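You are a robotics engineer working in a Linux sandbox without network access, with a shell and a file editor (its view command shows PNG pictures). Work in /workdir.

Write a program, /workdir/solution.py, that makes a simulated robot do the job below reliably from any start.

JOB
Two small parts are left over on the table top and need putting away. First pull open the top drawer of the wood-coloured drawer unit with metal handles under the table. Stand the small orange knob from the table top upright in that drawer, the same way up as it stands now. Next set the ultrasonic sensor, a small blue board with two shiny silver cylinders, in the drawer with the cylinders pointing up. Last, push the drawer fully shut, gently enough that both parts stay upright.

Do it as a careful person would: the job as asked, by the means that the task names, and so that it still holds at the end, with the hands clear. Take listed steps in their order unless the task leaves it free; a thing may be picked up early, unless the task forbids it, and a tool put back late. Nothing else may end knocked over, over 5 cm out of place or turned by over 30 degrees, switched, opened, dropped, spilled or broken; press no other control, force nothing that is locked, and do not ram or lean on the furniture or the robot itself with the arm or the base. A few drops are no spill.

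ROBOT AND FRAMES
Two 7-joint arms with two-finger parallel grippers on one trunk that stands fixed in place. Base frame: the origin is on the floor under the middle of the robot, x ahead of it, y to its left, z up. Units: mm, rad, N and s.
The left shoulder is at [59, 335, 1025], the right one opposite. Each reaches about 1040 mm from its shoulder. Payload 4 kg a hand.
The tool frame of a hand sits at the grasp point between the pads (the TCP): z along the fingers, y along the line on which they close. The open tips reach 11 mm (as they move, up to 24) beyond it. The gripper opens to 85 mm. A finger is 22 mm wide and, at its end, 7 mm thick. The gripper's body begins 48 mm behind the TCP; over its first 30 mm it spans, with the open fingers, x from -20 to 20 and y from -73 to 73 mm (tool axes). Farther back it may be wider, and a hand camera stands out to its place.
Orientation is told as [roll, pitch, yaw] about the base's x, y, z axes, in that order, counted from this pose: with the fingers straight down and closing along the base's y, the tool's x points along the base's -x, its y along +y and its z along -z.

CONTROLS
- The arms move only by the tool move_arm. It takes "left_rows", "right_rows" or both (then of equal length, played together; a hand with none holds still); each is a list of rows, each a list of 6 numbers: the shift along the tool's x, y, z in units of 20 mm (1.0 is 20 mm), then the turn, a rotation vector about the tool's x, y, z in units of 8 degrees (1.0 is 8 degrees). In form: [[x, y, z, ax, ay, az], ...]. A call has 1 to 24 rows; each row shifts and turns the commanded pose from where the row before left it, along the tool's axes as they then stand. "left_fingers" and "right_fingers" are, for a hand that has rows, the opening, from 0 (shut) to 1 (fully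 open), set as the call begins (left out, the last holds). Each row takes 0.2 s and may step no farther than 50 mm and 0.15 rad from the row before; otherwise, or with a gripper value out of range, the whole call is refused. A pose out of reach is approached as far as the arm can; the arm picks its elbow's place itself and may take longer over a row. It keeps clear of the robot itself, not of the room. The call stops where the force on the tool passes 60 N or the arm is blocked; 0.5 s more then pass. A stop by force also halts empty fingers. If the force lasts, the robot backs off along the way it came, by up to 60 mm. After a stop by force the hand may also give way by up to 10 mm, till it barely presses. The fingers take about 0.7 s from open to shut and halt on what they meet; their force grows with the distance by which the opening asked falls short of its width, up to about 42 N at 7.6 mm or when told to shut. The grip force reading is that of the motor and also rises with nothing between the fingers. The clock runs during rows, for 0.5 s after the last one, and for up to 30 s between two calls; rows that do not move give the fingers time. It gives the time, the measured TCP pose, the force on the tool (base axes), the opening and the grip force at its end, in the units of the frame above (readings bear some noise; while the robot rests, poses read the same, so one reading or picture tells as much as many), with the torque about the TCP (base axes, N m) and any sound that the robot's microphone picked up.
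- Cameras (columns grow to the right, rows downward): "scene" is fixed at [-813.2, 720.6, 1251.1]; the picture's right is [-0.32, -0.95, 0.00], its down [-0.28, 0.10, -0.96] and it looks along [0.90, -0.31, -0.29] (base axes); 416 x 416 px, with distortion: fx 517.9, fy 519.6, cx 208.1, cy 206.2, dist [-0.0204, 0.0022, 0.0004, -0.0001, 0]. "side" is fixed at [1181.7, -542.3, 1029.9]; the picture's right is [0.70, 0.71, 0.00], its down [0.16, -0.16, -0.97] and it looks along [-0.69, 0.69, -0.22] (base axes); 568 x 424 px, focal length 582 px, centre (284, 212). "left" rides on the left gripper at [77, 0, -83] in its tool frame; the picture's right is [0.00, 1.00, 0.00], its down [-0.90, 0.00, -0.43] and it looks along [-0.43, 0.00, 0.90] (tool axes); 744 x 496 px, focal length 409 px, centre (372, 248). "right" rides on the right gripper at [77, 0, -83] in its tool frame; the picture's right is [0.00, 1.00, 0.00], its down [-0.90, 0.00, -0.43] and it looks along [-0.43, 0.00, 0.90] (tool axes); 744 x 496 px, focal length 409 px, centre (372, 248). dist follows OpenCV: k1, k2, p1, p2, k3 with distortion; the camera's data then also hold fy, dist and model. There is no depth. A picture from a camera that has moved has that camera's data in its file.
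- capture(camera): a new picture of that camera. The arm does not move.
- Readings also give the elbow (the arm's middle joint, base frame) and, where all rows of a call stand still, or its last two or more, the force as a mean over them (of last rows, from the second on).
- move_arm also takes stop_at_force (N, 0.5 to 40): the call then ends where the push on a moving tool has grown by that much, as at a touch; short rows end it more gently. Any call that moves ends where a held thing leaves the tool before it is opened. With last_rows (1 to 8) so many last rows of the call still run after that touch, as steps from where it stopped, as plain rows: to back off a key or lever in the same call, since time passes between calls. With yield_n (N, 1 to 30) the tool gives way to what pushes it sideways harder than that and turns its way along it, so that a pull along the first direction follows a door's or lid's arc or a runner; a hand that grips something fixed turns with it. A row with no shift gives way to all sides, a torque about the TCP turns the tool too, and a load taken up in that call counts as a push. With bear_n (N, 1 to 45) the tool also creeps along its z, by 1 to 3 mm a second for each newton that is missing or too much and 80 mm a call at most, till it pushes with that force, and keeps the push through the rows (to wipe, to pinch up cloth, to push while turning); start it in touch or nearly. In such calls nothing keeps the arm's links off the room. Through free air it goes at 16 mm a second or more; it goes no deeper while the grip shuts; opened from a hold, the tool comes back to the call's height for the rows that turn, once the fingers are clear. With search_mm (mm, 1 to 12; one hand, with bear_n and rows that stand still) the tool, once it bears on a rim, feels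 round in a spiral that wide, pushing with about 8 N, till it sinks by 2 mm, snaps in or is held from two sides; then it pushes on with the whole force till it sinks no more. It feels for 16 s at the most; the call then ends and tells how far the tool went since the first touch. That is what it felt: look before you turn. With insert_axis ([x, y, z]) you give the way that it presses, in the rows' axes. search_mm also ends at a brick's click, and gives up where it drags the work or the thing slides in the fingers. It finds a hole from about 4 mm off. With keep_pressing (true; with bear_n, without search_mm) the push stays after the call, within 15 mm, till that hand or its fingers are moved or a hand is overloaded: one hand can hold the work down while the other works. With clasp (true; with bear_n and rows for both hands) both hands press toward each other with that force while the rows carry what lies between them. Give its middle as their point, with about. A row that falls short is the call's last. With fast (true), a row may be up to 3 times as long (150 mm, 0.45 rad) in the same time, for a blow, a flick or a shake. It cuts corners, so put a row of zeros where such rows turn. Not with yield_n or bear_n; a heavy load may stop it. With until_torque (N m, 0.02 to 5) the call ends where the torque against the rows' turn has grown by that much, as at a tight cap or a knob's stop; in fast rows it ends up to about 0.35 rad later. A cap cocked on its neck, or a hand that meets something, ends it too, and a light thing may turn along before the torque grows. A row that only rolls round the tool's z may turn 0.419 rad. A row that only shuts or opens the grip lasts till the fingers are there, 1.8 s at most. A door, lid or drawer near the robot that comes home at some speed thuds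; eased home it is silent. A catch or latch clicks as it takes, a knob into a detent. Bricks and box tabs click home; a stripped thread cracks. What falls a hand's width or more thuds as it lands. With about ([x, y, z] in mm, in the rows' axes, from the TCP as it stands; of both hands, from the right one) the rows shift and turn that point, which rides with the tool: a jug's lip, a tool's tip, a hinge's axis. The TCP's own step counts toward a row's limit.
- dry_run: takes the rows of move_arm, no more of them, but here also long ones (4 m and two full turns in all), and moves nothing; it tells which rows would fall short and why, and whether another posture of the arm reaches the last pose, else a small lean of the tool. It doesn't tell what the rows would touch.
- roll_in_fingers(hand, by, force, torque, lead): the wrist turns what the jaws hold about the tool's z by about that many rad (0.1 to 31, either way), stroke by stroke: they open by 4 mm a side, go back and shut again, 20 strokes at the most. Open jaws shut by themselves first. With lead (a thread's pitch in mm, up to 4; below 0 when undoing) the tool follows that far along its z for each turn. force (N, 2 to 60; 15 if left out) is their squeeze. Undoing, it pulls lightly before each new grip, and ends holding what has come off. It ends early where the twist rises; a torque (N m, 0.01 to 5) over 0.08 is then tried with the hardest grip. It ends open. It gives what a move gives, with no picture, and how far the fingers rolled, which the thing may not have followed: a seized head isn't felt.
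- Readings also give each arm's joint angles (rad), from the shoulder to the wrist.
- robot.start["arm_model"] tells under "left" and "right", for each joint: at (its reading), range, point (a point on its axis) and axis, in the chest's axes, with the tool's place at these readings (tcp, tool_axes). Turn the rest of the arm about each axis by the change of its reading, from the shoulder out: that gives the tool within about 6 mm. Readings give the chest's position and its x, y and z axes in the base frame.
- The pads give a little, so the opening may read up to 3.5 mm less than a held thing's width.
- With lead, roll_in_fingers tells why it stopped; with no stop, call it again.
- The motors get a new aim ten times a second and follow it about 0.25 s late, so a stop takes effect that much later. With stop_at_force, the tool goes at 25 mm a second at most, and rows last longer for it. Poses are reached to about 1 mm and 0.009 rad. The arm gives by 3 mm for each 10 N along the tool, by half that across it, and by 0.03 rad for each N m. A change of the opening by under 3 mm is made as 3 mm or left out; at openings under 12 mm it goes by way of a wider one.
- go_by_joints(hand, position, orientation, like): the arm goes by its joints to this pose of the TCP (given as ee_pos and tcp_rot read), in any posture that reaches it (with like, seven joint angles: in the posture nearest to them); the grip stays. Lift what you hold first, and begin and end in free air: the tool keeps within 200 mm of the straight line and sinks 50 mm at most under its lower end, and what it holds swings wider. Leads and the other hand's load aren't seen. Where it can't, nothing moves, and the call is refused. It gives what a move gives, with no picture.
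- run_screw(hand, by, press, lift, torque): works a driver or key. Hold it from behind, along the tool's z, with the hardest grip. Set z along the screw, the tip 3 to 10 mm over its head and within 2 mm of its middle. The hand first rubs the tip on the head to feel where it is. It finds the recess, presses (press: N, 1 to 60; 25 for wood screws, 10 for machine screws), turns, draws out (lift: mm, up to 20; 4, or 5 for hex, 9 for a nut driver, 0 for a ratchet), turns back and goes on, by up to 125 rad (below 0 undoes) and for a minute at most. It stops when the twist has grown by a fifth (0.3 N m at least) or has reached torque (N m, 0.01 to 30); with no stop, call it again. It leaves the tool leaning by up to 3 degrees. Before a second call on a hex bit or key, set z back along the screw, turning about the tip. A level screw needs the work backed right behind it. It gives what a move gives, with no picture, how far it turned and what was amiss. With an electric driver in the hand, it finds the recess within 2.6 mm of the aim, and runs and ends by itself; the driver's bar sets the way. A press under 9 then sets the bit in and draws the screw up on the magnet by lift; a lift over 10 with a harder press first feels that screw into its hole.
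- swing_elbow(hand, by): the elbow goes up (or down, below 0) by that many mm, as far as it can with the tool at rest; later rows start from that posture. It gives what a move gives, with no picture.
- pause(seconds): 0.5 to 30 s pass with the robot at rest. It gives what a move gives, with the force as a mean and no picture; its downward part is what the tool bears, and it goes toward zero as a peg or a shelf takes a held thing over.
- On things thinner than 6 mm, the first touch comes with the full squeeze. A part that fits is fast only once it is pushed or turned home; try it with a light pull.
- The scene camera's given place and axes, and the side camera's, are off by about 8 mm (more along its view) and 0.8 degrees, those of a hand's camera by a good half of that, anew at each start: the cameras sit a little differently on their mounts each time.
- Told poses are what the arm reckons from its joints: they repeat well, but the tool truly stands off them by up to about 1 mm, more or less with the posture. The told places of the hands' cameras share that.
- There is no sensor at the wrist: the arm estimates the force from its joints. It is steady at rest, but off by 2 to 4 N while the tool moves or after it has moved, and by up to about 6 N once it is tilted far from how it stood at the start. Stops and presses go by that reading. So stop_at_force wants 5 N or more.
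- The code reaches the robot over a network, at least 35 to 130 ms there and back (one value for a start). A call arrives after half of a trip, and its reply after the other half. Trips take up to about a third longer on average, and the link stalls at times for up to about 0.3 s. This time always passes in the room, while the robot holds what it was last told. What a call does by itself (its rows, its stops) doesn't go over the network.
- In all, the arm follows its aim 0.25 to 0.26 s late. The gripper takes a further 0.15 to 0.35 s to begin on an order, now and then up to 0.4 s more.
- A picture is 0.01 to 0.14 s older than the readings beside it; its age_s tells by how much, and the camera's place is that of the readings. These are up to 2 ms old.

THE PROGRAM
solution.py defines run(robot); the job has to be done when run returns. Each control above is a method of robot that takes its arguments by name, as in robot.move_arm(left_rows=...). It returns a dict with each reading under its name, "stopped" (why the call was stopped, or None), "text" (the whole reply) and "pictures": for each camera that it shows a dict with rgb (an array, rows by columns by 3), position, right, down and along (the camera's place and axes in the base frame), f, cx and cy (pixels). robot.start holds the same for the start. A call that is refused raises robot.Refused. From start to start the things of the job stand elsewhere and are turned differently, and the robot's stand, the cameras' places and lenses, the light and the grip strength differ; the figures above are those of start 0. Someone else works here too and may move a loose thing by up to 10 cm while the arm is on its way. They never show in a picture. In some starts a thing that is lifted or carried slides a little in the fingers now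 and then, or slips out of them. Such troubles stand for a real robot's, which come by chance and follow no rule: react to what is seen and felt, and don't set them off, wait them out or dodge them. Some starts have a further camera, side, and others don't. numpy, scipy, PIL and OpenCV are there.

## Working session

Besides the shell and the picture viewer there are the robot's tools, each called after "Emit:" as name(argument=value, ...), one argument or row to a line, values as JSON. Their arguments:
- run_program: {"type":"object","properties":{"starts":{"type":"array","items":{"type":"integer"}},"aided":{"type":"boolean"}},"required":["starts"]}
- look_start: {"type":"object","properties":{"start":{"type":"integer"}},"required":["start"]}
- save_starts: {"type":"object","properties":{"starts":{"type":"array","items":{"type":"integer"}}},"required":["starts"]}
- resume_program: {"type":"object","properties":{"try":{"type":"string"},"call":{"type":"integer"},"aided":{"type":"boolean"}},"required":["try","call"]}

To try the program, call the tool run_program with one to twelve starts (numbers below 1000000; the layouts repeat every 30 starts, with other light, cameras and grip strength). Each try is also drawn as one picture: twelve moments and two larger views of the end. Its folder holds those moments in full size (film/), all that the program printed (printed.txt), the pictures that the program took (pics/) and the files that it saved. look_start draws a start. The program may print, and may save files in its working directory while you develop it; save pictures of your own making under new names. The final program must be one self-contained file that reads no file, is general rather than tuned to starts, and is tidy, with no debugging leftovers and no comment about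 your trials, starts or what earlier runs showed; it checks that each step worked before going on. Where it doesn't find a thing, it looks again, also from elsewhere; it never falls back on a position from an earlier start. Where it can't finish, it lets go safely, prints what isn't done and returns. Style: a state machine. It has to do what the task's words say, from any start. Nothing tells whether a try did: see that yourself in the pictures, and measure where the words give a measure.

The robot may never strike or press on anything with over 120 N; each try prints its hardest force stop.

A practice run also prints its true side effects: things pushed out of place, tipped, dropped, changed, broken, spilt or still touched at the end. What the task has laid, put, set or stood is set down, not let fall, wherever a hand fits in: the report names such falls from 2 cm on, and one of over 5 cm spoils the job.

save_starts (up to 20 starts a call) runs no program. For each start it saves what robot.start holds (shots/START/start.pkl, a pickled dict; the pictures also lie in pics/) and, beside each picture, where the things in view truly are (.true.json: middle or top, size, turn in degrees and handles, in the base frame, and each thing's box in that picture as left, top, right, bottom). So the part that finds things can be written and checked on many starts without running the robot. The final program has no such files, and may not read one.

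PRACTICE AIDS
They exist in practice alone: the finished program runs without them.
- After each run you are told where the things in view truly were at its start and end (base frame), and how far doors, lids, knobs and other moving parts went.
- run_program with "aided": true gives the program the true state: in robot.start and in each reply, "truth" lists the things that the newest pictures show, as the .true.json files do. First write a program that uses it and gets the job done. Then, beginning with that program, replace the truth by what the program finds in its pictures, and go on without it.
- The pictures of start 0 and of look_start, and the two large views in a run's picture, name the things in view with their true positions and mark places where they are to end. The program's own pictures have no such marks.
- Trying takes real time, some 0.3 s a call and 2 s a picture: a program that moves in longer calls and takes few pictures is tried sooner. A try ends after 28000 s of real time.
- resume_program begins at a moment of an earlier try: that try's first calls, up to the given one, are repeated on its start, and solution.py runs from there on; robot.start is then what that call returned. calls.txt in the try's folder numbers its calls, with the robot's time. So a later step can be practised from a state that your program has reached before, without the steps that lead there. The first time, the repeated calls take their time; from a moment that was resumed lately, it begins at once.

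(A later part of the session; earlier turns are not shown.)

```bash
cd /workdir/dev && cat p1a_pics.py p1b_handle.py p1c_parts.py; cat spy.py drop.py drop2.py dry.py build.sh
```

```text
# ---------------------------------------------------------------- pictures

class Picture:
    """A hand camera's picture. The mount holds that camera's measured shift and turn."""

    def __init__(self, shot, mount, tool_position, tool_frame, opening):
        self.rgb = np.asarray(shot["rgb"], np.float32)
        self.mount = mount
        self.told_position = np.array(shot["position"], float)
        self.told_axes = Rotation.from_matrix(
            np.column_stack([shot["right"], shot["down"], shot["along"]])).as_matrix()
        self.lens = np.array([[shot["f"], 0, shot["cx"] - 0.5], [0, shot["f"], shot["cy"] - 0.5], [0, 0, 1]])
        self.free = np.ones(self.rgb.shape[:2], np.float32)
        inner, tip = opening / 2 - 1.5, tip_reach(opening) + 1.5
        for side in (-1, 1):
            finger = [(x * half, side * y, z) for x in (-1, 1) for half, y, z in (
                (12, inner, tip), (12, inner + 10, tip), (12, inner, tip - 38))]
            knuckle = [(x * half, side * y, z) for x in (-1, 1) for half, y, z in (
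                (13, inner + 2, tip - 20), (16, inner + 16, tip - 20), (21, inner + 40, tip - 48),
                (21, 75, -55), (21, 0, -55))]
            for corners in (finger, knuckle):
                pixels = self.project(tool_position + np.array(corners) @ tool_frame.T)
                cv2.fillConvexPoly(self.free, cv2.convexHull(pixels.astype(np.int32)), 0)

    def pose(self, mount=None):
        mount = self.mount if mount is None else mount
        return (self.told_position + self.told_axes @ mount[:3],
                self.told_axes @ Rotation.from_rotvec(mount[3:]).as_matrix())

    def project(self, points):
        position, axes = self.pose()
        seen = (points - position) @ axes @ self.lens.T
        return np.where(seen[..., 2:] > 5, seen[..., :2] / np.maximum(seen[..., 2:], 5), -1000.0)

    def on_level(self, pixels, height, mount=None):
        """Where the rays through these pixels meet a level plane."""
        position, axes = self.pose(mount)
        rays = np.column_stack([pixels, np.ones(len(pixels))]) @ np.linalg.inv(self.lens).T @ axes.T
        return position + rays * (height - position[2]) / np.minimum(rays[:, 2:], -1e-3)

    def sample(self, image, points):
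        """The image's values at an array of rows of points, and which of the points are in view."""
        pixels = self.project(points).astype(np.float32)
        values = cv2.remap(image, pixels, None, cv2.INTER_LINEAR, borderMode=cv2.BORDER_REPLICATE)
        return values, cv2.remap(self.free, pixels, None, cv2.INTER_LINEAR) > 0.99

    def logs(self, blur):
        return np.log(cv2.GaussianBlur(self.rgb, (0, 0), blur) + 8)

    def warmth(self, blur):
        """High for orange, low for grey and blue, much the same in light and shade."""
        logs = self.logs(blur)
        return logs[..., 0] - logs[..., 2]


def grid(origin, across, down, columns, rows):
    """Points on a plane, at these distances from the origin along two directions."""
    return origin + rows[:, None, None] * down + columns[None, :, None] * across


def level_grid(centre, reach, step):
    steps = np.arange(-reach, reach + step / 2, step)
    return grid(centre, heading(0), heading(-np.pi / 2), steps, steps)


# ---------------------------------------------------------------- finding the table

def find_edge(pictures, top):
    """The table, from the line where the grey floor gives way to the orange top."""
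    points = level_grid(np.array([500.0, 0.0, top]), 1000, 5.0)
    slopes = np.zeros(points.shape[:2] + (2,))
    for picture in pictures:
        warmth, seen = picture.sample(picture.warmth(2.5), points)
        seen = cv2.erode(seen.astype(np.uint8), np.ones((3, 3)))
        down, across = np.gradient(warmth)
        slopes += np.clip(np.stack([across, -down], -1), -0.15, 0.15) * seen[..., None]
    used = slopes.any(-1)
    best = (40.0, None)
    for azimuth in np.radians(np.arange(-75.0, 75.1, 1.0)):
        inward = heading(azimuth)
        bins = np.maximum(points[used] @ inward / 5, 0).astype(int)
        rise = np.convolve(np.bincount(bins, slopes[used] @ inward[:2], 100), np.ones(8), "same") * 5
        rise[:50] = 0
        if rise.max() > best[0]:
            best = (rise.max(), Table(top, inward, 5.0 * rise.argmax()))
    return best[1] and fit_edge(pictures, best[1])


def fit_edge(pictures, table):
    """Fits the edge finely. From outside, the lower side of the top is what stands out."""
    depths, found = np.arange(-45.0, 45.0), []
    for picture in pictures:
        level = -Table.THICKNESS if table.depth(picture.pose()[0]) < 0 else 0.0
        along = picture.pose()[0] @ table.left + np.arange(-500.0, 500.0, 2.0)
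        points = grid(table.point(0, 0, level), table.inward, table.left, depths, along)
        warmth, seen = picture.sample(picture.warmth(1.2), points)
        slope = np.gradient(cv2.GaussianBlur(warmth, (9, 9), 2), axis=1)
        clear = seen[:, 25:-25].all(1) & ((slope * seen).max(1) > 0.025)
        found.append(np.column_stack([along, depths[(slope * seen).argmax(1)]])[clear])
    along, depth = np.vstack(found).T
    if len(along) < 60:
        return None
    offset, skew = least_squares(lambda line: line[0] + line[1] * along - depth,
                                 [np.median(depth), 0.0], loss="cauchy", f_scale=3.0).x
    inward = unit(table.inward - skew * table.left)
    return Table(table.top, inward, table.point(offset, 0) @ inward)


def calibrate(pictures, table, aim):
    """Measures one camera's mount, and returns the table's height, from views of the same grain."""
    sift, found = cv2.SIFT_create(2500, contrastThreshold=0.015), []
    points = level_grid(aim, 330, 0.9)
    for picture in pictures:
        grey, seen = picture.sample(picture.logs(0.6)[..., 1], points)
        grain = np.clip(128 + 400 * (grey - cv2.GaussianBlur(grey, (0, 0), 12)), 0, 255).astype(np.uint8)
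        warmth = picture.sample(picture.warmth(1.5), points)[0]
        seen &= table.depth(points) > 0
        if not seen.any():
            return None
        wood = seen & (warmth > 0.6 * np.median(warmth[seen]))
        keys, marks = sift.detectAndCompute(grain, cv2.erode(wood.astype(np.uint8), np.ones((13, 13))))
        spots = np.array([key.pt for key in keys]).reshape(-1, 2)
        places = points[0, 0] + spots @ [points[0, 1] - points[0, 0], points[1, 0] - points[0, 0]]
        found.append((picture, places, marks))
    pairs = []
    for (a, at_a, marks_a), (b, at_b, marks_b) in combinations(found, 2):
        if min(len(at_a), len(at_b)) < 20:
            continue
        matches = np.array([(m.queryIdx, m.trainIdx) for m, n in cv2.BFMatcher().knnMatch(marks_a, marks_b, 2)
                            if m.distance < 0.85 * n.distance], int).reshape(-1, 2)
        from_a, from_b = at_a[matches[:, 0]], at_b[matches[:, 1]]
        near = np.linalg.norm(from_a - from_b, axis=1) < 90
        if near.sum() < 12:
            continue
        from_a, from_b = from_a[near], from_b[near]
        flat = cv2.findHomography(from_a[:, :2], from_b[:, :2], cv2.RANSAC, 1.5)[1].ravel() > 0
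        if flat.sum() >= 12:
            pairs.append((a, a.project(from_a[flat]), b, b.project(from_b[flat])))
    if len(pairs) < 2:
        return None

    def misfit(x):
        gaps = [(a.on_level(in_a, x[6], x[:6]) - b.on_level(in_b, x[6], x[:6]))[:, :2].ravel()
                * np.sqrt(min(1.0, 25 / len(in_a))) for a, in_a, b, in_b in pairs]
        return np.concatenate(gaps + [x[:3] / 8, x[3:6] / 0.016])

    fit = least_squares(misfit, np.append(np.zeros(6), table.top), loss="soft_l1", f_scale=0.5,
                        x_scale=[1, 1, 1, 0.003, 0.003, 0.003, 1])
    pictures[0].mount[:] = fit.x[:6]
    return fit.x[6]


# ---------------------------------------------------------------- finding the handle

def find_handles(picture, table):
    """The middles of the metal bars under the table, highest first. A bar's length gives its distance."""
    step, camera = 0.002, picture.pose()[0]
    dips, sides = np.arange(0.0, 1.7, step), np.arange(-1.0, 1.0, step)

    def ray(dip, side):
        return np.stack(np.broadcast_arrays(np.cos(dip), side, -np.sin(dip)), -1) @ table.axes.T

    warmth, seen = picture.sample(picture.warmth(1.0), camera + 300 * ray(dips[:, None], sides))
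    without_posts = cv2.morphologyEx(warmth, cv2.MORPH_CLOSE, np.ones((1, 41)))
    grey = cv2.morphologyEx(without_posts, cv2.MORPH_BLACKHAT, np.ones((35, 1))) * seen
    bars = []
    for x, y, width, height, area in cv2.connectedComponentsWithStats((grey > 0.15).astype(np.uint8))[2][1:]:
        around = np.s_[max(y - 2, 0):y + height + 2, max(x - 8, 0):x + width + 8]
        if width < 80 or not 10 < width ** 2 / area < 45 or not seen[around].all():
            continue
        patch = grey[around]
        profile = patch.max(0)
        first = np.argmax(profile > np.median(profile[8:28]) / 2) - 0.5
        last = len(profile) - 0.5 - np.argmax(profile[::-1] > np.median(profile[-28:-8]) / 2)
        weights = np.minimum(patch, np.median(profile) / 2).sum(1)
        distance = Drawer.BAR_LENGTH / ((last - first) * step) + Drawer.BAR_RADIUS
        middle = camera + distance * ray(np.average(dips[around[0]], weights=weights),
                                         sides[around[1]][0] + (first + last) / 2 * step)
        if table.depth(middle) < 200 and 100 < middle[2] < table.top - Table.FRAME:
            bars.append(middle)
    return sorted((bar for bar in bars if not table.hides(camera, bar)), key=lambda bar: -bar[2])


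# ---------------------------------------------------------------- finding the parts

LIKENESS = 0.46
TIPPED_LIKENESS = 0.29


@dataclass
class Sighting:
    foot: np.ndarray        # the middle of the part where it stands
    score: float            # how like the part it is, up to 1
    azimuth: float = 0.0    # across the sensor's board; of a tipped part, where its top has gone
    tilt: float = 0.0       # how far it is tipped

    @property
    def upright(self):
        return self.tilt == 0

    @property
    def on_side(self):
        return 0 < self.tilt < np.pi


def spokes(count):
    return turn_z(np.arange(count) * 2 * np.pi / count)[..., 0]


def roundness(across, along):
    """From changes of colour across and along a rim: near 1 on a true rim, near 0 elsewhere."""
    across, along = (np.sqrt(np.einsum("...i,...i", step, step)) for step in (across, along))
    return (across - along) / (across + along + 0.04)


def edge_field(image, faint):
    """The direction of the edges as two images, its angle doubled so that its sign does not count."""
    down, across = np.gradient(image, axis=(0, 1))
    strength = (across ** 2 + down ** 2).sum(-1) + faint ** 2
    return np.array([cv2.GaussianBlur(term.sum(-1) / strength, (0, 0), 0.9)
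                     for term in (across ** 2 - down ** 2, 2 * across * down)])


def correlate(image, kernel):
    return cv2.filter2D(image, -1, kernel)


class Patch:
    """Part of a level surface as one picture shows it; circles are given as (height, radius)."""

    def __init__(self, picture, centre, reach):
        self.picture, self.centre = picture, centre
        self.feet = level_grid(centre, reach, 1.0)
        pixels_per_mm = picture.lens[0, 0] / np.linalg.norm(picture.pose()[0] - centre)
        self.logs = picture.logs(max(0.6, 0.4 * pixels_per_mm))
        self.bare = np.median(picture.sample(self.logs, level_grid(centre, 60, 4.0))[0], axis=(0, 1))

    def search(self, height, radius, least, count):
        """The feet of the clearest circles of one size."""
        logs, seen = self.picture.sample(self.logs, self.feet + height * UP)
        down, across = (1.6 * slope for slope in np.gradient(logs, axis=(0, 1)))
        score = np.zeros(seen.shape, np.float32)
        for x, y, _ in spokes(20)[:10].astype(np.float32):
            rim = roundness(x * across + y * down, x * down - y * across) * seen
            for shift in (radius, -radius):
                score += cv2.warpAffine(rim, np.array([[1, 0, shift * x], [0, 1, shift * y]], float),
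                                        seen.shape[::-1]) / 20
        peak = (score == cv2.dilate(score, np.ones((11, 11)))) & (score > least) & seen
        return self.feet[peak][np.argsort(-score[peak])[:count]]

    def rim(self, feet, height, radius):
        """How clearly a circle shows over each of these feet."""
        out = spokes(32)
        points = feet[:, None] + height * UP + radius * out
        steps = []
        for direction in (0.8 * out, 0.8 * np.cross(UP, out)):
            (a, seen), (b, _) = (self.picture.sample(self.logs, points + side * direction) for side in (1, -1))
            steps.append((a - b) * seen[..., None])
        return roundness(*steps).mean(1)

    def fit(self, foot, circles):
        """The foot near this one over which the circles show best."""
        feet = level_grid(foot, 3.0, 0.5).reshape(-1, 3)
        scores = np.mean([self.rim(feet, *circle) for circle in circles], 0)
        return Sighting(feet[scores.argmax()].copy(), float(scores.max()))

    def colours(self, foot, height, radius):
        """The logs of red, green and blue round a circle."""
        return self.picture.sample(self.logs, foot + height * UP + radius * spokes(24)[None])[0][0]

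    def clutter(self, points):
        """The share of these points where the colour is not that of the bare surface."""
        logs, seen = self.picture.sample(self.logs, points)
        tint = np.linalg.norm(np.diff(logs - self.bare, axis=-1), axis=-1)
        return float(np.mean(np.where(seen, np.clip((tint - 0.2) / 0.2, 0, 1), 0.3)))

    def sketch(self, solids):
        """(points, painted) solids at the patch's middle as the camera would see them, as a small image.

        Its channels are the normal (doubled on bare metal), the area covered and the area painted.
        """
        sight = self.centre - self.picture.pose()[0]
        image = np.zeros((5, 213, 213), np.float32)
        for points, painted in sorted(solids, key=lambda solid: -solid[0].mean(0) @ sight):
            flat = (points - np.outer(points[:, 2], sight / sight[2]))[:, :2] * [1, -1]
            corners, hull = np.round(3 * flat + 106).astype(np.int32), ConvexHull(points)
            for face, normal in zip(hull.simplices, hull.equations[:, :3]):
                if normal @ sight < 0:
                    for channel, value in zip(image, (*(normal * (2 - painted)), 1, painted)):
                        cv2.fillConvexPoly(channel, corners[face], float(value))
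        return image.reshape(5, 71, 3, 71, 3).mean((2, 4)).transpose(1, 2, 0)

    def match(self, shapes, paint):
        """Where any of some (solids, sighting) pairs fits: by its paint and its edges along and across."""
        logs, seen = self.picture.sample(self.logs, self.feet)
        edges, paints = edge_field(logs, 0.08) * seen, paint(logs - self.bare) * seen
        scores = []
< truncated lines 300-355 >
...atch where it stands upright
    solids: list            # its shape as convex solids: (points, whether it has the paint)
    paint: object           # how much a colour, told against the bare surface, is its paint: 0 to 1
    side_tilts: list        # how far it is tipped when it lies on one of its sides
    width: float            # along its y
    depth: float            # along its x; None if it is round
    height: float
    seen: Sighting = None
    left_at: np.ndarray = None      # where the fingers last had to do with it
    fell: bool = False
    stowed: bool = False

    @property
    def handled(self):
        return self.left_at is not None

    def extent(self, tilt):
        """The low and high corner of the box round the part when it is tipped toward its x."""
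        corners = np.vstack([points for points, _ in self.solids]) @ turn_y(tilt).T
        return corners.min(0), corners.max(0)

    def find_tipped(self, patch):
        """Finds it in a patch where it lies in any other way."""
        shapes = []
        for tilt, count in (*product(self.side_tilts, [36]), (np.pi, 18 if self.depth else 1)):
            low, high = self.extent(tilt)
            foot = np.append((low + high)[:2] / 2, low[2])
            for azimuth in np.radians(10) * np.arange(count):
                solids = [((points @ turn_y(tilt).T - foot) @ turn_z(azimuth).T, painted)
                          for points, painted in self.solids]
                shapes.append((solids, Sighting(None, 0.0, azimuth, tilt)))
        return patch.match(shapes, self.paint)


def make_parts():
    origin, aside = np.zeros(3), 13 * heading(np.pi / 2)
    knob = [(frustum(origin, (3.5, 7.9), (15.0, 6.8)), True), (frustum(origin, (0.0, 10.0), (3.5, 10.0)), True)]
    sensor = [(np.array(list(product((-10, 10), (-22.5, 22.5), (2.2, 3.8)))), True),
              *((frustum(centre, (4.0, 8.0), (16.0, 8.0)), False) for centre in (aside, -aside))]

    def orange(tint):
        warmer = tint[..., 0] - tint[..., 2]
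        return np.clip(np.maximum(warmer / 0.7, (tint[..., 0] + warmer) / 0.3), 0, 1)

    def dark_blue(tint):
        return np.clip(-tint[..., 0] / 0.8, 0, 1) * np.clip((tint[..., 2] - tint[..., 0]) / 0.3 + 0.3, 0, 1)

    return [Part("knob", find_knobs, knob, orange, np.radians([90]), 20.0, None, 15.0),
            Part("sensor", find_sensors, sensor, dark_blue, np.radians([101, 125]), 43.0, 18.0, 16.0)]


# ---- dev logging
import builtins,pickle,time,traceback
def log(*a): builtins.print(*a,file=open('log.txt','a'))
def print(*a): log('!!',*a); builtins.print(*[str(x)[:110] for x in a])
class Spy:
    def __init__(s,r):
        s.r=r; s.start=r.start; s.Refused=r.Refused; s.last=r.start; s.n=0; s.truth=None
    def __getattr__(s,n):
        def f(**k):
            try: o=getattr(s.r,n)(**k)
            except s.Refused as e: log('   REFUSED',n,str(e)[:100],k.get('position'),k.get('like')); raise
            s.last=o; s.n+=1; s.truth=o.get('truth',s.truth)
            if n in('move_arm','go_by_joints'):
                h=k.get('hand') or ('left' if 'left_rows' in k else 'right')
                log('  ',s.n,n[:2],h[0],o['time_s'],o[h+'_ee_pos'],'F',o[h+'_force'],'op',o[h+'_opening'],o[h+'_grip_force'],'q',np.round(o[h+'_joint angles'],2).tolist(),'dq',round(float(np.abs(np.array(k['like'])-o[h+'_joint angles']).max()),2) if 'like' in k else '',(o['stopped'] or '')[:90],o.get('heard') or '')
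            return o
        return f
STATES='find_table measure_table find_handle open_drawer shut_drawer check_drawer find_part plan_part approach_part take_part carry_part set_part_down check_parts recover give_up finish'.split()
class Dev(Job):
    cnt=0; tag=''
    def picture(s,hand,shots=None):
        p=super().picture(hand,shots)
        if not shots:
            pickle.dump(dict(pic=dict(s.robot.last['pictures'][hand]),hand=hand,tag=s.tag,truth=s.robot.last.get('truth'),pos=s.arms.position(hand),axes=s.arms.axes(hand),op=s.arms.opening(hand),mount=s.mounts[hand].copy(),table=s.table and (s.table.top,s.table.inward,s.table.edge)),open(f'c{s.cnt:02d}_{s.tag}.pkl','wb')); log('   pic',s.cnt); s.cnt+=1
        return p
    def spot(s,part,picture,centre,reach,tipped=False):
        r=super().spot(part,picture,centre,reach,tipped); log('   spot',part.name,np.round(centre),r and (r.foot.round(1).tolist(),round(r.score,2),round(float(np.degrees(r.azimuth))),'side' if r.on_side else 'upright' if r.upright else 'down',round(float(np.degrees(r.tilt))))); return r
    def take_handle(s,*a):
        try: super().take_handle(*a)
        finally: k=s.stroke; log('   stroke',k and (k.hand,round(k.begin),k.end,round(k.roll),k.skew,k.standoff))
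    def top_handle(s,*a):
        r=super().top_handle(*a); log('   bar',None if r is None else r.round(1)); return r
def traced(name):
    def f(s):
        s.tag=name; g=s.grasp if name=='approach_part' else s.place; t=time.process_time()
        log('STATE',name,(g.hand,g.foot.round().tolist(),round(float(np.degrees(g.azimuth))),round(float(np.degrees(g.lean))),round(float(g.width)),'gap',round(float(g.gap(s.room)))) if name in('approach_part','set_part_down') else (s.drawer.pulled,s.drawer.shut.round(1)) if name in('open_drawer','shut_drawer') else (round(s.table.top,1),round(float(np.degrees(s.table.azimuth)),2),round(s.table.edge,1),s.hands) if name=='find_handle' else '')
        try: return getattr(Job,name)(s)
        finally: log('   cpu',round(time.process_time()-t,1))
    f.__name__=name; return f
for n in STATES: setattr(Dev,n,traced(n))
def run(robot):
    try: Dev(Spy(robot)).run()
    except Exception: log(traceback.format_exc()); raise
class Drop(Dev):
    """dev: lets the part fall from a random height over the drawer, a few times for each part"""
    drops=Counter(); rng=None
    def set_part_down(s):
        part=s.part; s.rng=s.rng or np.random.default_rng(int(abs(s.place.foot[0])*1000))
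        if s.drops[part.name]<DROPS and part.seen.upright and s.in_drawer(s.place.foot):
            s.drops[part.name]+=1; s.visits.clear()
            try:
                p=replace(s.place,foot=s.drawer.point(s.rng.uniform(140,200),s.rng.uniform(-90,90)),lean=s.place.lean+s.rng.uniform(-.3,.3)).pose(up=s.rng.uniform(150,310))
                s.arms.travel(s.hand,*p,carrying=True)
            except Trouble as t: log('drop travel',t)
            log('DROP',part.name,s.drawer.local(s.arms.position(s.hand)).round()); s.arms.grip(s.hand,s.arms.opening(s.hand)+8)
            raise Trouble('dropped')
        return Dev.set_part_down(s)
    def plan_part(s):
        part=s.part; t=[t for t in s.robot.truth if part.name in t['name']]
        if t and part.handled: log('TRUE',part.name,s.drawer.local(np.array(t[0]['centre'])).round(),'tilt',t[0]['tilt'],'yaw',t[0]['yaw'],'seen',round(float(np.degrees(part.seen.tilt))),round(part.seen.score,2),round(float(np.degrees(wrap(part.seen.azimuth)))),(part.seen.foot-t[0]['centre']).round()[:2])
        if part.fell and part.seen.upright and s.in_drawer(part.seen.foot) and s.drops[part.name]<DROPS:
            m=plan_move(s.arms,part,s.patch,s.hands,s.spots(),s.failed_grasps)
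            if m and len(s.failed_grasps)<2: s.grasp,s.place=m; return s.approach_part
            log('NOMOVE')
        return Dev.plan_part(s)
    def give_up(s):
        log('GIVEUP',[(t['name'],s.drawer.local(np.array(t['centre'])).round(),t.get('tilt')) for t in s.robot.truth if t['name'] in('spare knob','ultrasonic sensor')])
        if len(s.parts)==2 and s.part is s.parts[0]: s.parts=s.parts[1:]; s.failed_grasps=[]; return s.find_part
        return Dev.give_up(s)
DROPS=3
def run(robot):
    try: Drop(Spy(robot)).run()
    except Exception: log(traceback.format_exc()); raise
def print(*a): log('!!',*a)
class Drop(Dev):
    """dev: lets the part fall from a random height over the drawer, a few times for each part"""
    drops=Counter(); rng=None
    def set_part_down(s):
        part=s.part; s.rng=s.rng or np.random.default_rng(int(abs(s.place.foot[0])*1000))
        if s.drops[part.name]<DROPS and part.seen.upright and s.in_drawer(s.place.foot):
            s.drops[part.name]+=1; s.visits.clear()
            try:
                p=replace(s.place,foot=s.drawer.point(*((s.rng.uniform(120,190),s.rng.choice([-1,1])*s.rng.uniform(125,142)) if s.rng.random()<.4 else (s.rng.uniform(100,200),s.rng.uniform(-90,90)))),lean=s.place.lean+s.rng.uniform(-.45,-.2)).pose(up=s.rng.uniform(150,300))
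                s.arms.travel(s.hand,*p,carrying=True)
            except Trouble as t: log('drop travel',t)
            log('DROP',part.name,s.drawer.local(s.arms.position(s.hand)).round()); s.arms.grip(s.hand,s.arms.opening(s.hand)+8)
            raise Trouble('dropped')
        return Dev.set_part_down(s)
    def plan_part(s):
        part=s.part; t=[t for t in s.robot.truth if part.name in t['name']]
        if t and part.handled: log('TRUE',part.name,s.drawer.local(np.array(t[0]['centre'])).round(),'tilt',t[0]['tilt'],'yaw',t[0]['yaw'],'seen',round(float(np.degrees(part.seen.tilt))),round(part.seen.score,2),round(float(np.degrees(wrap(part.seen.azimuth)))),(part.seen.foot-t[0]['centre']).round()[:2])
        if part.fell and part.seen.upright and s.in_drawer(part.seen.foot) and s.drops[part.name]<DROPS:
            m=plan_move(s.arms,part,s.patch,s.hands,s.spots(),s.failed_grasps)
            if m and len(s.failed_grasps)<2: s.grasp,s.place=m; return s.approach_part
            log('NOMOVE')
        return Dev.plan_part(s)
    def give_up(s):
        log('GIVEUP',[(t['name'],s.drawer.local(np.array(t['centre'])).round(),t.get('tilt')) for t in s.robot.truth if t['name'] in('spare knob','ultrasonic sensor')])
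        if len(s.parts)==2 and s.part is s.parts[0]: s.parts=s.parts[1:]; s.failed_grasps=[]; return s.find_part
        return Dev.give_up(s)
DROPS=3
def run(robot):
    try: Drop(Spy(robot)).run()
    except Exception: log(traceback.format_exc()); raise
def print(*a): log('!!',*a)
# kinematic dry run of the whole job with truth standing in for the pictures
from cov import *
import cov
class Fake:
    class Refused(Exception): pass
    def __init__(s,i):
        s.start=pickle.load(open(f'/workdir/shots/{i}/start.pkl','rb')); s.r={k:v for k,v in s.start.items() if k!='pictures'}
        s.K={h:Kinematics(s.start,h) for h in HANDS}; s.T=true_table(i); s.low={0:999,1:999}; s.gos=0; s.carry=False; s.near=999
    def put(s,h,q):
        _,_,t,a=s.K[h].forward(q); s.r=dict(s.r,**{h+'_joint angles':list(q),h+'_ee_pos':list(t),h+'_tcp_rot':Rotation.from_matrix(a@FINGERS_DOWN).as_euler('xyz'),'stopped':None}); return s.r
    def go_by_joints(s,hand,position,orientation,like):
        path=np.linspace(s.r[hand+'_joint angles'],like,150); c,r=s.K[hand].balls(path,s.r[hand+'_opening'])
        g=np.where((s.T.depth(c)>-r)&(c[...,2]>760),c[...,2]-760-r,999); k=int(s.job.holding); s.low[k]=min(s.low[k],round(g.min())); s.gos+=1
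        cl=s.job.room.clearance(c,r); s.near=min(s.near,round(cl.min()))
        if os.environ.get('V') and cl.min()<32:
            i=cl.argmin(); b=np.argmin([s.job.room.clearance(c[i,k:k+1],r[k:k+1]) for k in range(len(r))]); print('   go',s.gos,hand,round(cl.min()),'share',round(i/149,2),'ball',b,c[i,b].round(),'op',s.r[hand+'_opening'])
        return s.put(hand,np.array(like))
class A(Arms):
    def grip(s,h,o): s.robot.r[h+'_opening']=o or s.width; s.reading=s.robot.r; return s.opening(h)
    def slide(s,h,p,a=None,step=0):
        a=s.axes(h) if a is None else a; J,c=s.model[h].postures(p,a); d=np.abs(J-s.joints(h)).sum(1)+1e3*np.isinf(c)
        if d.min()>1e3: raise Trouble('slide out of reach')
        s.reading=s.robot.put(h,J[d.argmin()])
    def route(s,*a):
        t=time.process_time(); r=super().route(*a); s.routes.append((len(r or []),round(time.process_time()-t,1))); return r
def dry(i,seed):
    rng=np.random.default_rng(seed); f=Fake(i); j=Job(f); f.job=j; j.arms=a=A(f,j.room); a.routes=[]; a.random=rng; a.reading=f.r
    T=true_table(i); j.room.table=Table(760+rng.normal(0,.5),T.inward,T.edge+rng.normal(0,1.5)); T=j.table; H=true_handle(i)[0]+rng.normal(0,2,3); notes=[]
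    j.picture=lambda hand,shots=None:(hand,a.position(hand)+a.axes(hand)@CAMERA_AT,a.axes(hand))
    def sees(p,X,m=(330,200)):
        h,eye,ax=p; v=(X-eye)@ax; z=v@CAMERA_LOOKS; u=409*v[1]/z; w=409*(v@[-.903,0,-.43])/z
        return z>0 and abs(u)<m[0] and -m[1]<w<m[1] and not (w>70 and 100<abs(u)) and not T.hides(eye,X)
    for hand in HANDS:
        sh=a.model[hand].shoulder
        if T.depth(sh)<-800: continue
        along,away=sh@T.left,100-T.depth(sh); inb=np.sign(T.ahead-along); along+=inb*np.sqrt(max(650**2-away**2,130**2))
        for further in (0,150):
            if all([j.look(T.point(100,along+inb*further),l,d,roll=r,hands=[hand]) for l,r,d in ((55,0,400),(20,80,320),(20,-80,320))]): j.hands.append(hand); break
    for k,al in enumerate((-100,-350,150,-600,400)):
        p=j.look(T.point(100,T.ahead/3+al,-250),60,400,T.azimuth)
        if p and all(sees(p,H+T.left*e+12*UP,(360,230)) for e in(-90,90)): notes.append(f'{p[0][0]}{k}'); break
    else: notes.append('NOHANDLE')
    for l,d in ((75,240),(62,300)):
        p=j.look(H,l,d,T.azimuth); notes.append(p and p[0][0]+str(int(all(sees(p,H+T.left*e+12*UP) for e in(-90,90)))))
    j.room.drawer=Drawer(T,H); a.width=11; a.feel=lambda h,p,ax=None,step=0,force=0:a.slide(h,p,ax)
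    j.open_drawer(); j.overview=[P()]; j.patch=P(); notes.append(j.stroke.hand[0])
    for part,name in zip(j.parts,('spare knob','ultrasonic sensor')):
        c=np.array(truth(i)[name]['centre'],float) if name in truth(i) else T.point(100,H@T.left); foot=np.append(c[:2]+rng.uniform(-60,60,2)*(seed>0),T.top)
        foot+=T.inward*max(20-T.depth(foot),0)
        p=j.look(foot,25,270); part.seen=Sighting(foot,.7,rng.uniform(0,6.3)); j.plan_part(); g=j.grasp; notes.append((p and p[0][0],g.hand[0]))
        j.use(g.hand); a.travel(g.hand,*g.pose(back=110),then=[g.pose()]); a.width=g.width; a.grip(g.hand,0); a.slide(g.hand,*g.pose(up=40)); j.holding=True
        j.carry_part(); a.slide(g.hand,*j.place.pose()); j.holding=False; a.grip(g.hand,g.width+18); j.back_away(130); part.seen=Sighting(j.place.foot,0); part.stowed=True
    a.width=11; j.take_handle([0.]); j.draw(0,1); j.leave_handle(); j.look(H,75,240,T.azimuth); a.park(j.hand)
    print(i,seed,[h[0] for h in j.hands],notes,'low',f.low[0],f.low[1],'near',f.near,'gos',f.gos,'fail',sum(r[0]==0 for r in a.routes),'maxvia',max(a.routes),'cpu',max(r[1] for r in a.routes),flush=True)
for seed in map(int,sys.argv[3:]):
    for i in range(int(sys.argv[1]),30,int(sys.argv[2])):
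        try: dry(i,seed)
        except Trouble as e: print(i,seed,'TROUBLE',e,flush=True)
#!/bin/bash
cd /workdir/dev; cat p0_head.py p2_motion.py p1a_pics.py p1b_handle.py p1c_parts.py p3_plan.py p4_job.py "$@" > ../solution.py; python3 -m py_compile ../solution.py && wc -l ../solution.py; python3 -m pyflakes ../solution.py 2>/dev/null
```

```bash
cd /workdir && ls; ls runs 2>/dev/null | tail -40; cat dev/slips.py; cat dev/holdst.py
```

```text
__pycache__
dev
mont.py
pics
runs
shots
solution.py
start0
summ.py
summ2.py
view
020_start50
020_start53
020_start55
020_start57
021_start102
021_start103
021_start104
021_start105
021_start106
021_start107
021_start108
021_start109
021_start110
021_start111
021_start112
021_start113
022_start114
022_start115
022_start116
022_start117
022_start118
022_start119
022_start120
022_start121
022_start125
022_start127
022_start128
022_start135
023_start122
023_start124
023_start138
023_start142
023_start149
023_start150
023_start151
023_start155
023_start157
023_start158
023_start165
023_start187
from lib import *
import re,ast
for d in sorted(glob.glob('/workdir/runs/0*_start*')):
    r=int(d.split('/')[-1][:3])
    if r<int(sys.argv[1]) or r in(15,16,18,19,20) or not os.path.exists(d+'/log.txt'): continue
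    n=int(d.split('start')[-1]); st=pickle.load(open(f'/workdir/shots/{n%30}/start.pkl','rb')); K={h[0]:Kinematics(st,h) for h in HANDS}
    L=open(d+'/log.txt').read().split('\n'); part=None; prev=None; state=''; t0=0; g=None
    for i,l in enumerate(L):
        m=re.match(r'\s+spot (\w+)',l)
        if m: part=m[1]
        if l.startswith('STATE'): state=l.split()[1]
        m=re.match(r'\s+(\d+) (go|mo) (\w) (\S+) (\[.*?\]) .* op (\S+) (\S+) q (\[.*?\])',l)
        if not m: continue
        if state=='take_part' and float(m[7])>15 and (not prev or float(prev[7])<5): t0=float(m[4]); g=m
        if 'left the tool' in l:
            q=np.array(ast.literal_eval(m[8])); _,_,t,a=K[m[3]].forward(q); t=np.array(ast.literal_eval(m[5])); land=None
            for l2 in L[i:]:
                s=re.match(r'\s+spot '+part+r' \[.*?\] \((\[.*?\]), \S+, \S+, (\S+?)[,)]',l2)
                if s: land=np.array(ast.literal_eval(s[1])); break
            fw=unit(a[:,0]*[1,1,0]); off=land is not None and (round((land-t)@fw),round((land-t)@np.cross(UP,fw)),round(land[2]-t[2]+28),s[2])
            print(d[14:],m[1],m[2],state[:5],part,'w',prev[6],'F',prev[7],'dt',round(float(m[4])-t0),'lean',round(np.degrees(np.arcsin(a[2,0]))),'op',m[6],'off(fwd,side,dz)',off)
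        prev=m
import glob,re,sys
for d in sorted(glob.glob('/workdir/runs/0*_start*')):
    if int(d.split('/')[-1][:3])<int(sys.argv[1]): continue
    try: L=open(d+'/log.txt').read().split('\n')
    except: continue
    out=[];t0=None;st='';t=0;z=0
    for l in L:
        m=re.match(r'\s+\d+ (go|mo) . ([\d.]+) \[.*?, .*?, (.*?)\].* op ([\d.]+) ([\d.]+)',l)
        if l.startswith('STATE'): st=l.split()[1]
        if not m: continue
        t=float(m[2]);z=float(m[3]);op=float(m[4]);g=float(m[5])
        if t0 is None and st=='take_part' and g>15 and op>8: t0=t;z0=z
        elif t0 is not None and op<5: out.append(f'SLIP({t-t0:.0f}s,dz{z-z0:.0f})');t0=None
        elif t0 is not None and g<5: out.append(f'{t-t0:.0f}');t0=None
    if out: print(d[14:],' '.join(out))
```

```bash
cd /workdir/dev && export OMP_NUM_THREADS=1 && python3 slips.py 5 2>&1 | tail -60; python3 holdst.py 21
```

```text
Traceback (most recent call last):
  File "/workdir/dev/slips.py", line 18, in <module>
    s=re.match(r'\s+spot '+part+r' \[.*?\] \((\[.*?\]), \S+, \S+, (\S+?)[,)]',l2)
               ~~~~~~~~~~~^~~~~
TypeError: can only concatenate str (not "NoneType") to str
021_start102 16 15
021_start103 14 15
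021_start104 14 17
021_start105 15 13
021_start106 16 15
021_start107 16 13
021_start108 15 14
021_start109 13 15
021_start110 16 15
021_start111 14 15
021_start112 27 SLIP(7s,dz2) 8
021_start113 16 21
022_start114 15 29
022_start115 16 15
022_start116 15 18
022_start117 SLIP(3s,dz39) 14 16
022_start118 16 26
022_start119 26 16
022_start120 26 30
022_start121 27 17
022_start125 27 5
022_start127 15
022_start128 15 18
022_start135 15 8 10
023_start122 14 SLIP(11s,dz42)
023_start124 16 15
023_start138 18 5
023_start142 28 15
023_start149 SLIP(5s,dz44) 27 18
023_start150 26 32
023_start151 30 17
023_start155 SLIP(23s,dz-28) SLIP(8s,dz297)
023_start157 SLIP(11s,dz-251) 12 SLIP(17s,dz19) 23 18 6 SLIP(1s,dz37) 13 SLIP(6s,dz38) 11 12
023_start158 SLIP(4s,dz41) 17 10 21 15
023_start165 15 13
023_start187 15 16
```

```bash
cd /workdir && grep -n -E "STATE (take_part|carry_part|set_part_down|recover)|left the tool|!!" runs/023_start122/log.txt | cut -c1-220 | head -30; sed -n '/STATE approach_part/,$p' runs/023_start122/log.txt | cut -c1-200 | sed -n 30,62p
```

```text
63:STATE take_part 
69:STATE carry_part 
73:STATE set_part_down ('right', [617.0, -170.0, 489.0], 16, 25, 20, 'gap', 31)
107:STATE take_part 
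113:STATE carry_part 
115:   62 go r 173.3 [710.8, -151.2, 829.6] F [0.3, 1.0, 1.2] op 0.0 29.7 q [-0.21, 1.05, -0.98, 1.63, -1.43, -0.81, 1.7] dq 0.08 stopped (right hand): the held thing left the tool; the commanded pose is now the measured
117:!! carry_part: stopped (right hand): the held thing left the tool; the commanded pose is now the measured one
118:STATE recover 
182:!! The sensor is nowhere to be seen.
187:!! Not done: putting the sensor away, shutting the drawer.
STATE find_part 
   spot sensor [766. 214. 760.] ([875.1, -15.6, 759.8], 0.66, 118, 'upright', 0)
   spot sensor [766. 214. 760.] None
   spot sensor [766. 214. 760.] None
   spot sensor [ 774. -186.  760.] ([871.4, -17.6, 759.8], 0.63, 117, 'upright', 0)
   spot sensor [ 774. -186.  760.] None
   spot sensor [ 774. -186.  760.] ([871.7, -17.1, 759.8], 0.81, 119, 'upright', 0)
   48 go r 141.7 [483.8, 204.3, 870.2] F [2.9, -0.6, -1.2] op 37.2 0.1 q [0.62, 0.78, -0.33, 1.49, 0.1, 0.39, 0.09] dq 0.02  
   49 go r 145.2 [841.1, -29.5, 881.0] F [-0.4, 0.0, -0.8] op 37.2 0.0 q [0.36, 1.2, -0.02, 0.43, 0.02, 1.08, 0.0] dq 0.02  
   50 mo r 147.2 [840.6, -29.0, 881.1] F [-0.1, -0.4, -0.5] op 70.4 0.1 q [0.36, 1.19, -0.02, 0.44, 0.02, 1.07, 0.0] dq   
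   pic 12
   spot sensor [872. -17. 760.] ([872.7, -17.1, 759.8], 0.88, 118, 'upright', 0)
   cpu 3.8
STATE plan_part 
   cpu 1.0
STATE approach_part ('right', [873.0, -17.0, 760.0], 28, 35, 18, 'gap', 31)
   52 go r 150.8 [808.7, -50.5, 879.3] F [1.2, 1.1, 0.6] op 70.4 0.0 q [0.26, 0.95, -0.13, 1.08, 0.01, 0.51, 0.17] dq 0.03  
   53 mo r 153.0 [808.7, -50.5, 879.1] F [1.3, 1.1, 0.6] op 48.4 0.1 q [0.26, 0.95, -0.13, 1.08, 0.01, 0.51, 0.17] dq   
   pic 13
   spot sensor [873. -17. 760.] ([872.2, -17.1, 759.8], 0.87, 118, 'upright', 0)
   55 mo r 154.9 [859.0, -24.1, 813.7] F [-0.3, -0.8, -1.0] op 48.4 0.2 q [0.3, 1.18, -0.12, 0.78, 0.01, 0.57, 0.17] dq   
   pic 14
   spot sensor [872. -17. 760.] ([872.7, -17.1, 759.8], 0.81, 118, 'upright', 0)
   cpu 0.1
STATE take_part 
   57 mo r 159.2 [862.6, -21.7, 783.3] F [1.1, -0.3, 0.3] op 48.4 0.1 q [0.3, 1.23, -0.12, 0.76, 0.01, 0.54, 0.18] dq  stopped in row 19 (right hand): the force on the tool changed by as much as was a
   58 mo r 160.0 [864.4, -21.2, 788.1] F [0.8, -0.6, -0.6] op 48.4 0.0 q [0.3, 1.24, -0.11, 0.73, 0.01, 0.58, 0.17] dq   
   59 mo r 162.0 [864.5, -21.1, 788.1] F [0.7, -0.6, -0.4] op 20.1 39.0 q [0.3, 1.24, -0.11, 0.73, 0.01, 0.57, 0.17] dq   
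   60 mo r 163.6 [865.1, -21.8, 829.9] F [0.7, 0.6, -0.4] op 20.1 38.7 q [0.3, 1.18, -0.11, 0.73, 0.01, 0.63, 0.17] dq   
   cpu 0.0
STATE carry_part 
   61 go r 168.4 [900.5, -68.7, 827.4] F [1.2, -0.3, -1.1] op 20.1 39.1 q [0.05, 1.21, -0.48, 1.13, -0.61, -0.2, 0.97] dq 0.1  
   62 go r 173.3 [710.8, -151.2, 829.6] F [0.3, 1.0, 1.2] op 0.0 29.7 q [-0.21, 1.05, -0.98, 1.63, -1.43, -0.81, 1.7] dq 0.08 stopped (right hand): the held thing left the tool; the commanded pose is 
```

```bash
cd /workdir/dev && export OMP_NUM_THREADS=1 && sed -i "s/part=None; prev=None/part='?'; prev=None/; s/r'\\\\s+spot '+part+/r'\\\\s+spot '+re.escape(part)+/" slips.py && python3 slips.py 5 2>&1 | tail -60
```

```text
008_start1 45 mo  ? w 19.7 F 27.9 dt 119 lean 25 op 0.0 off(fwd,side,dz) False
008_start14 42 go  ? w 19.6 F 24.6 dt 106 lean 26 op 0.0 off(fwd,side,dz) False
008_start4 66 go  ? w 44.3 F 24.8 dt 157 lean 28 op 18.7 off(fwd,side,dz) False
010_start6 63 go carry sensor w 16.3 F 36.8 dt 12 lean 26 op 0.0 off(fwd,side,dz) False
010_start7 47 go carry knob w 19.9 F 29.2 dt 4 lean 25 op 0.0 off(fwd,side,dz) False
012_start22 40 go carry knob w 19.5 F 27.9 dt 8 lean -21 op 0.0 off(fwd,side,dz) (-16, -5, -41, "'upright'")
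012_start22 77 go carry knob w 19.5 F 28.3 dt 10 lean -19 op 0.0 off(fwd,side,dz) False
013_start16 115 mo set_p sensor w 44.8 F 41.8 dt 15 lean -30 op 0.0 off(fwd,side,dz) (15, 1, -38, "'upright'")
014_start30 40 go carry knob w 19.6 F 39.0 dt 11 lean 28 op 0.0 off(fwd,side,dz) (23, 18, -46, "'upright'")
014_start30 77 mo take_ sensor w 42.0 F 37.9 dt 1 lean 25 op 31.2 off(fwd,side,dz) (6, 2, -39, "'upright'")
014_start37 53 go carry knob w 20.1 F 39.5 dt 3 lean 25 op 0.0 off(fwd,side,dz) (-2, 53, -41, "'upright'")
014_start37 67 go carry knob w 19.8 F 39.2 dt 3 lean 25 op 0.0 off(fwd,side,dz) (12, 21, -41, "'upright'")
014_start37 104 go carry sensor w 16.0 F 38.5 dt 16 lean 26 op 0.0 off(fwd,side,dz) (28, -7, -134, "'upright'")
014_start37 125 mo set_p sensor w 42.2 F 0.0 dt 12 lean 10 op 32.3 off(fwd,side,dz) (3, 1, -18, "'upright'")
014_start38 68 go carry sensor w 16.4 F 30.3 dt 12 lean 25 op 0.0 off(fwd,side,dz) (-76, -22, -312, "'upright'")
017_start64 64 go carry sensor w 42.0 F 30.0 dt 12 lean 22 op 31.9 off(fwd,side,dz) (2, 10, -325, "'upright'")
017_start67 49 go carry knob w 20.2 F 21.1 dt 3 lean 24 op 0.0 off(fwd,side,dz) (-15, 21, -41, "'upright'")
017_start67 85 go carry sensor w 20.2 F 20.8 dt 10 lean 24 op 0.0 off(fwd,side,dz) (-2, 51, -43, "'upright'")
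021_start112 64 go carry sensor w 41.6 F 28.1 dt 7 lean 19 op 0.0 off(fwd,side,dz) (7, -2, -272, "'upright'")
022_start117 42 go carry knob w 19.6 F 29.8 dt 3 lean 25 op 0.0 off(fwd,side,dz) (2, 39, -40, "'upright'")
022_start125 67 go carry sensor w 43.1 F 33.6 dt 5 lean 29 op 16.5 off(fwd,side,dz) (1, 11, -316, "'upright'")
022_start135 71 mo set_p sensor w 43.6 F 28.0 dt 8 lean 25 op 14.4 off(fwd,side,dz) (-14, 15, -83, "'upright'")
023_start122 62 go carry sensor w 20.1 F 39.1 dt 11 lean 35 op 0.0 off(fwd,side,dz) False
023_start138 70 go carry sensor w 42.1 F 38.2 dt 5 lean 26 op 16.8 off(fwd,side,dz) (1, 0, -319, "'upright'")
023_start149 39 go carry knob w 20.0 F 27.8 dt 5 lean 30 op 0.0 off(fwd,side,dz) (13, 7, -44, "'upright'")
023_start155 48 go carry knob w 20.0 F 28.3 dt 23 lean 34 op 0.0 off(fwd,side,dz) (10, -7, -244, "'side'")
023_start155 65 go carry knob w 20.0 F 28.5 dt 8 lean 14 op 0.0 off(fwd,side,dz) (-28, 84, -298, "'side'")
023_start157 45 mo set_p knob w 20.0 F 42.1 dt 11 lean 25 op 0.0 off(fwd,side,dz) (8, 2, -21, "'upright'")
023_start157 46 mo recov knob w 0.0 F 32.2 dt 12 lean 25 op 0.0 off(fwd,side,dz) (8, 2, -21, "'upright'")
023_start157 83 go carry sensor w 15.5 F 41.9 dt 17 lean 46 op 0.0 off(fwd,side,dz) (63, -42, -292, "'down'")
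023_start157 121 go carry sensor w 45.5 F 41.3 dt 18 lean -21 op 20.4 off(fwd,side,dz) (-7, 31, -49, "'down'")
023_start157 136 go carry sensor w 45.5 F 42.0 dt 6 lean -10 op 12.9 off(fwd,side,dz) (-10, 28, -52, "'side'")
023_start157 149 mo take_ sensor w 15.9 F 41.6 dt 1 lean 40 op 0.0 off(fwd,side,dz) (11, -3, -39, "'side'")
023_start157 181 go carry sensor w 44.8 F 41.8 dt 6 lean -23 op 0.0 off(fwd,side,dz) (-31, 13, -39, "'upright'")
023_start157 201 go carry sensor w 44.8 F 40.8 dt 11 lean 19 op 20.4 off(fwd,side,dz) (-5, 13, -44, "'upright'")
023_start158 47 go carry knob w 19.6 F 37.4 dt 4 lean 25 op 0.0 off(fwd,side,dz) (-2, 22, -42, "'down'")
```

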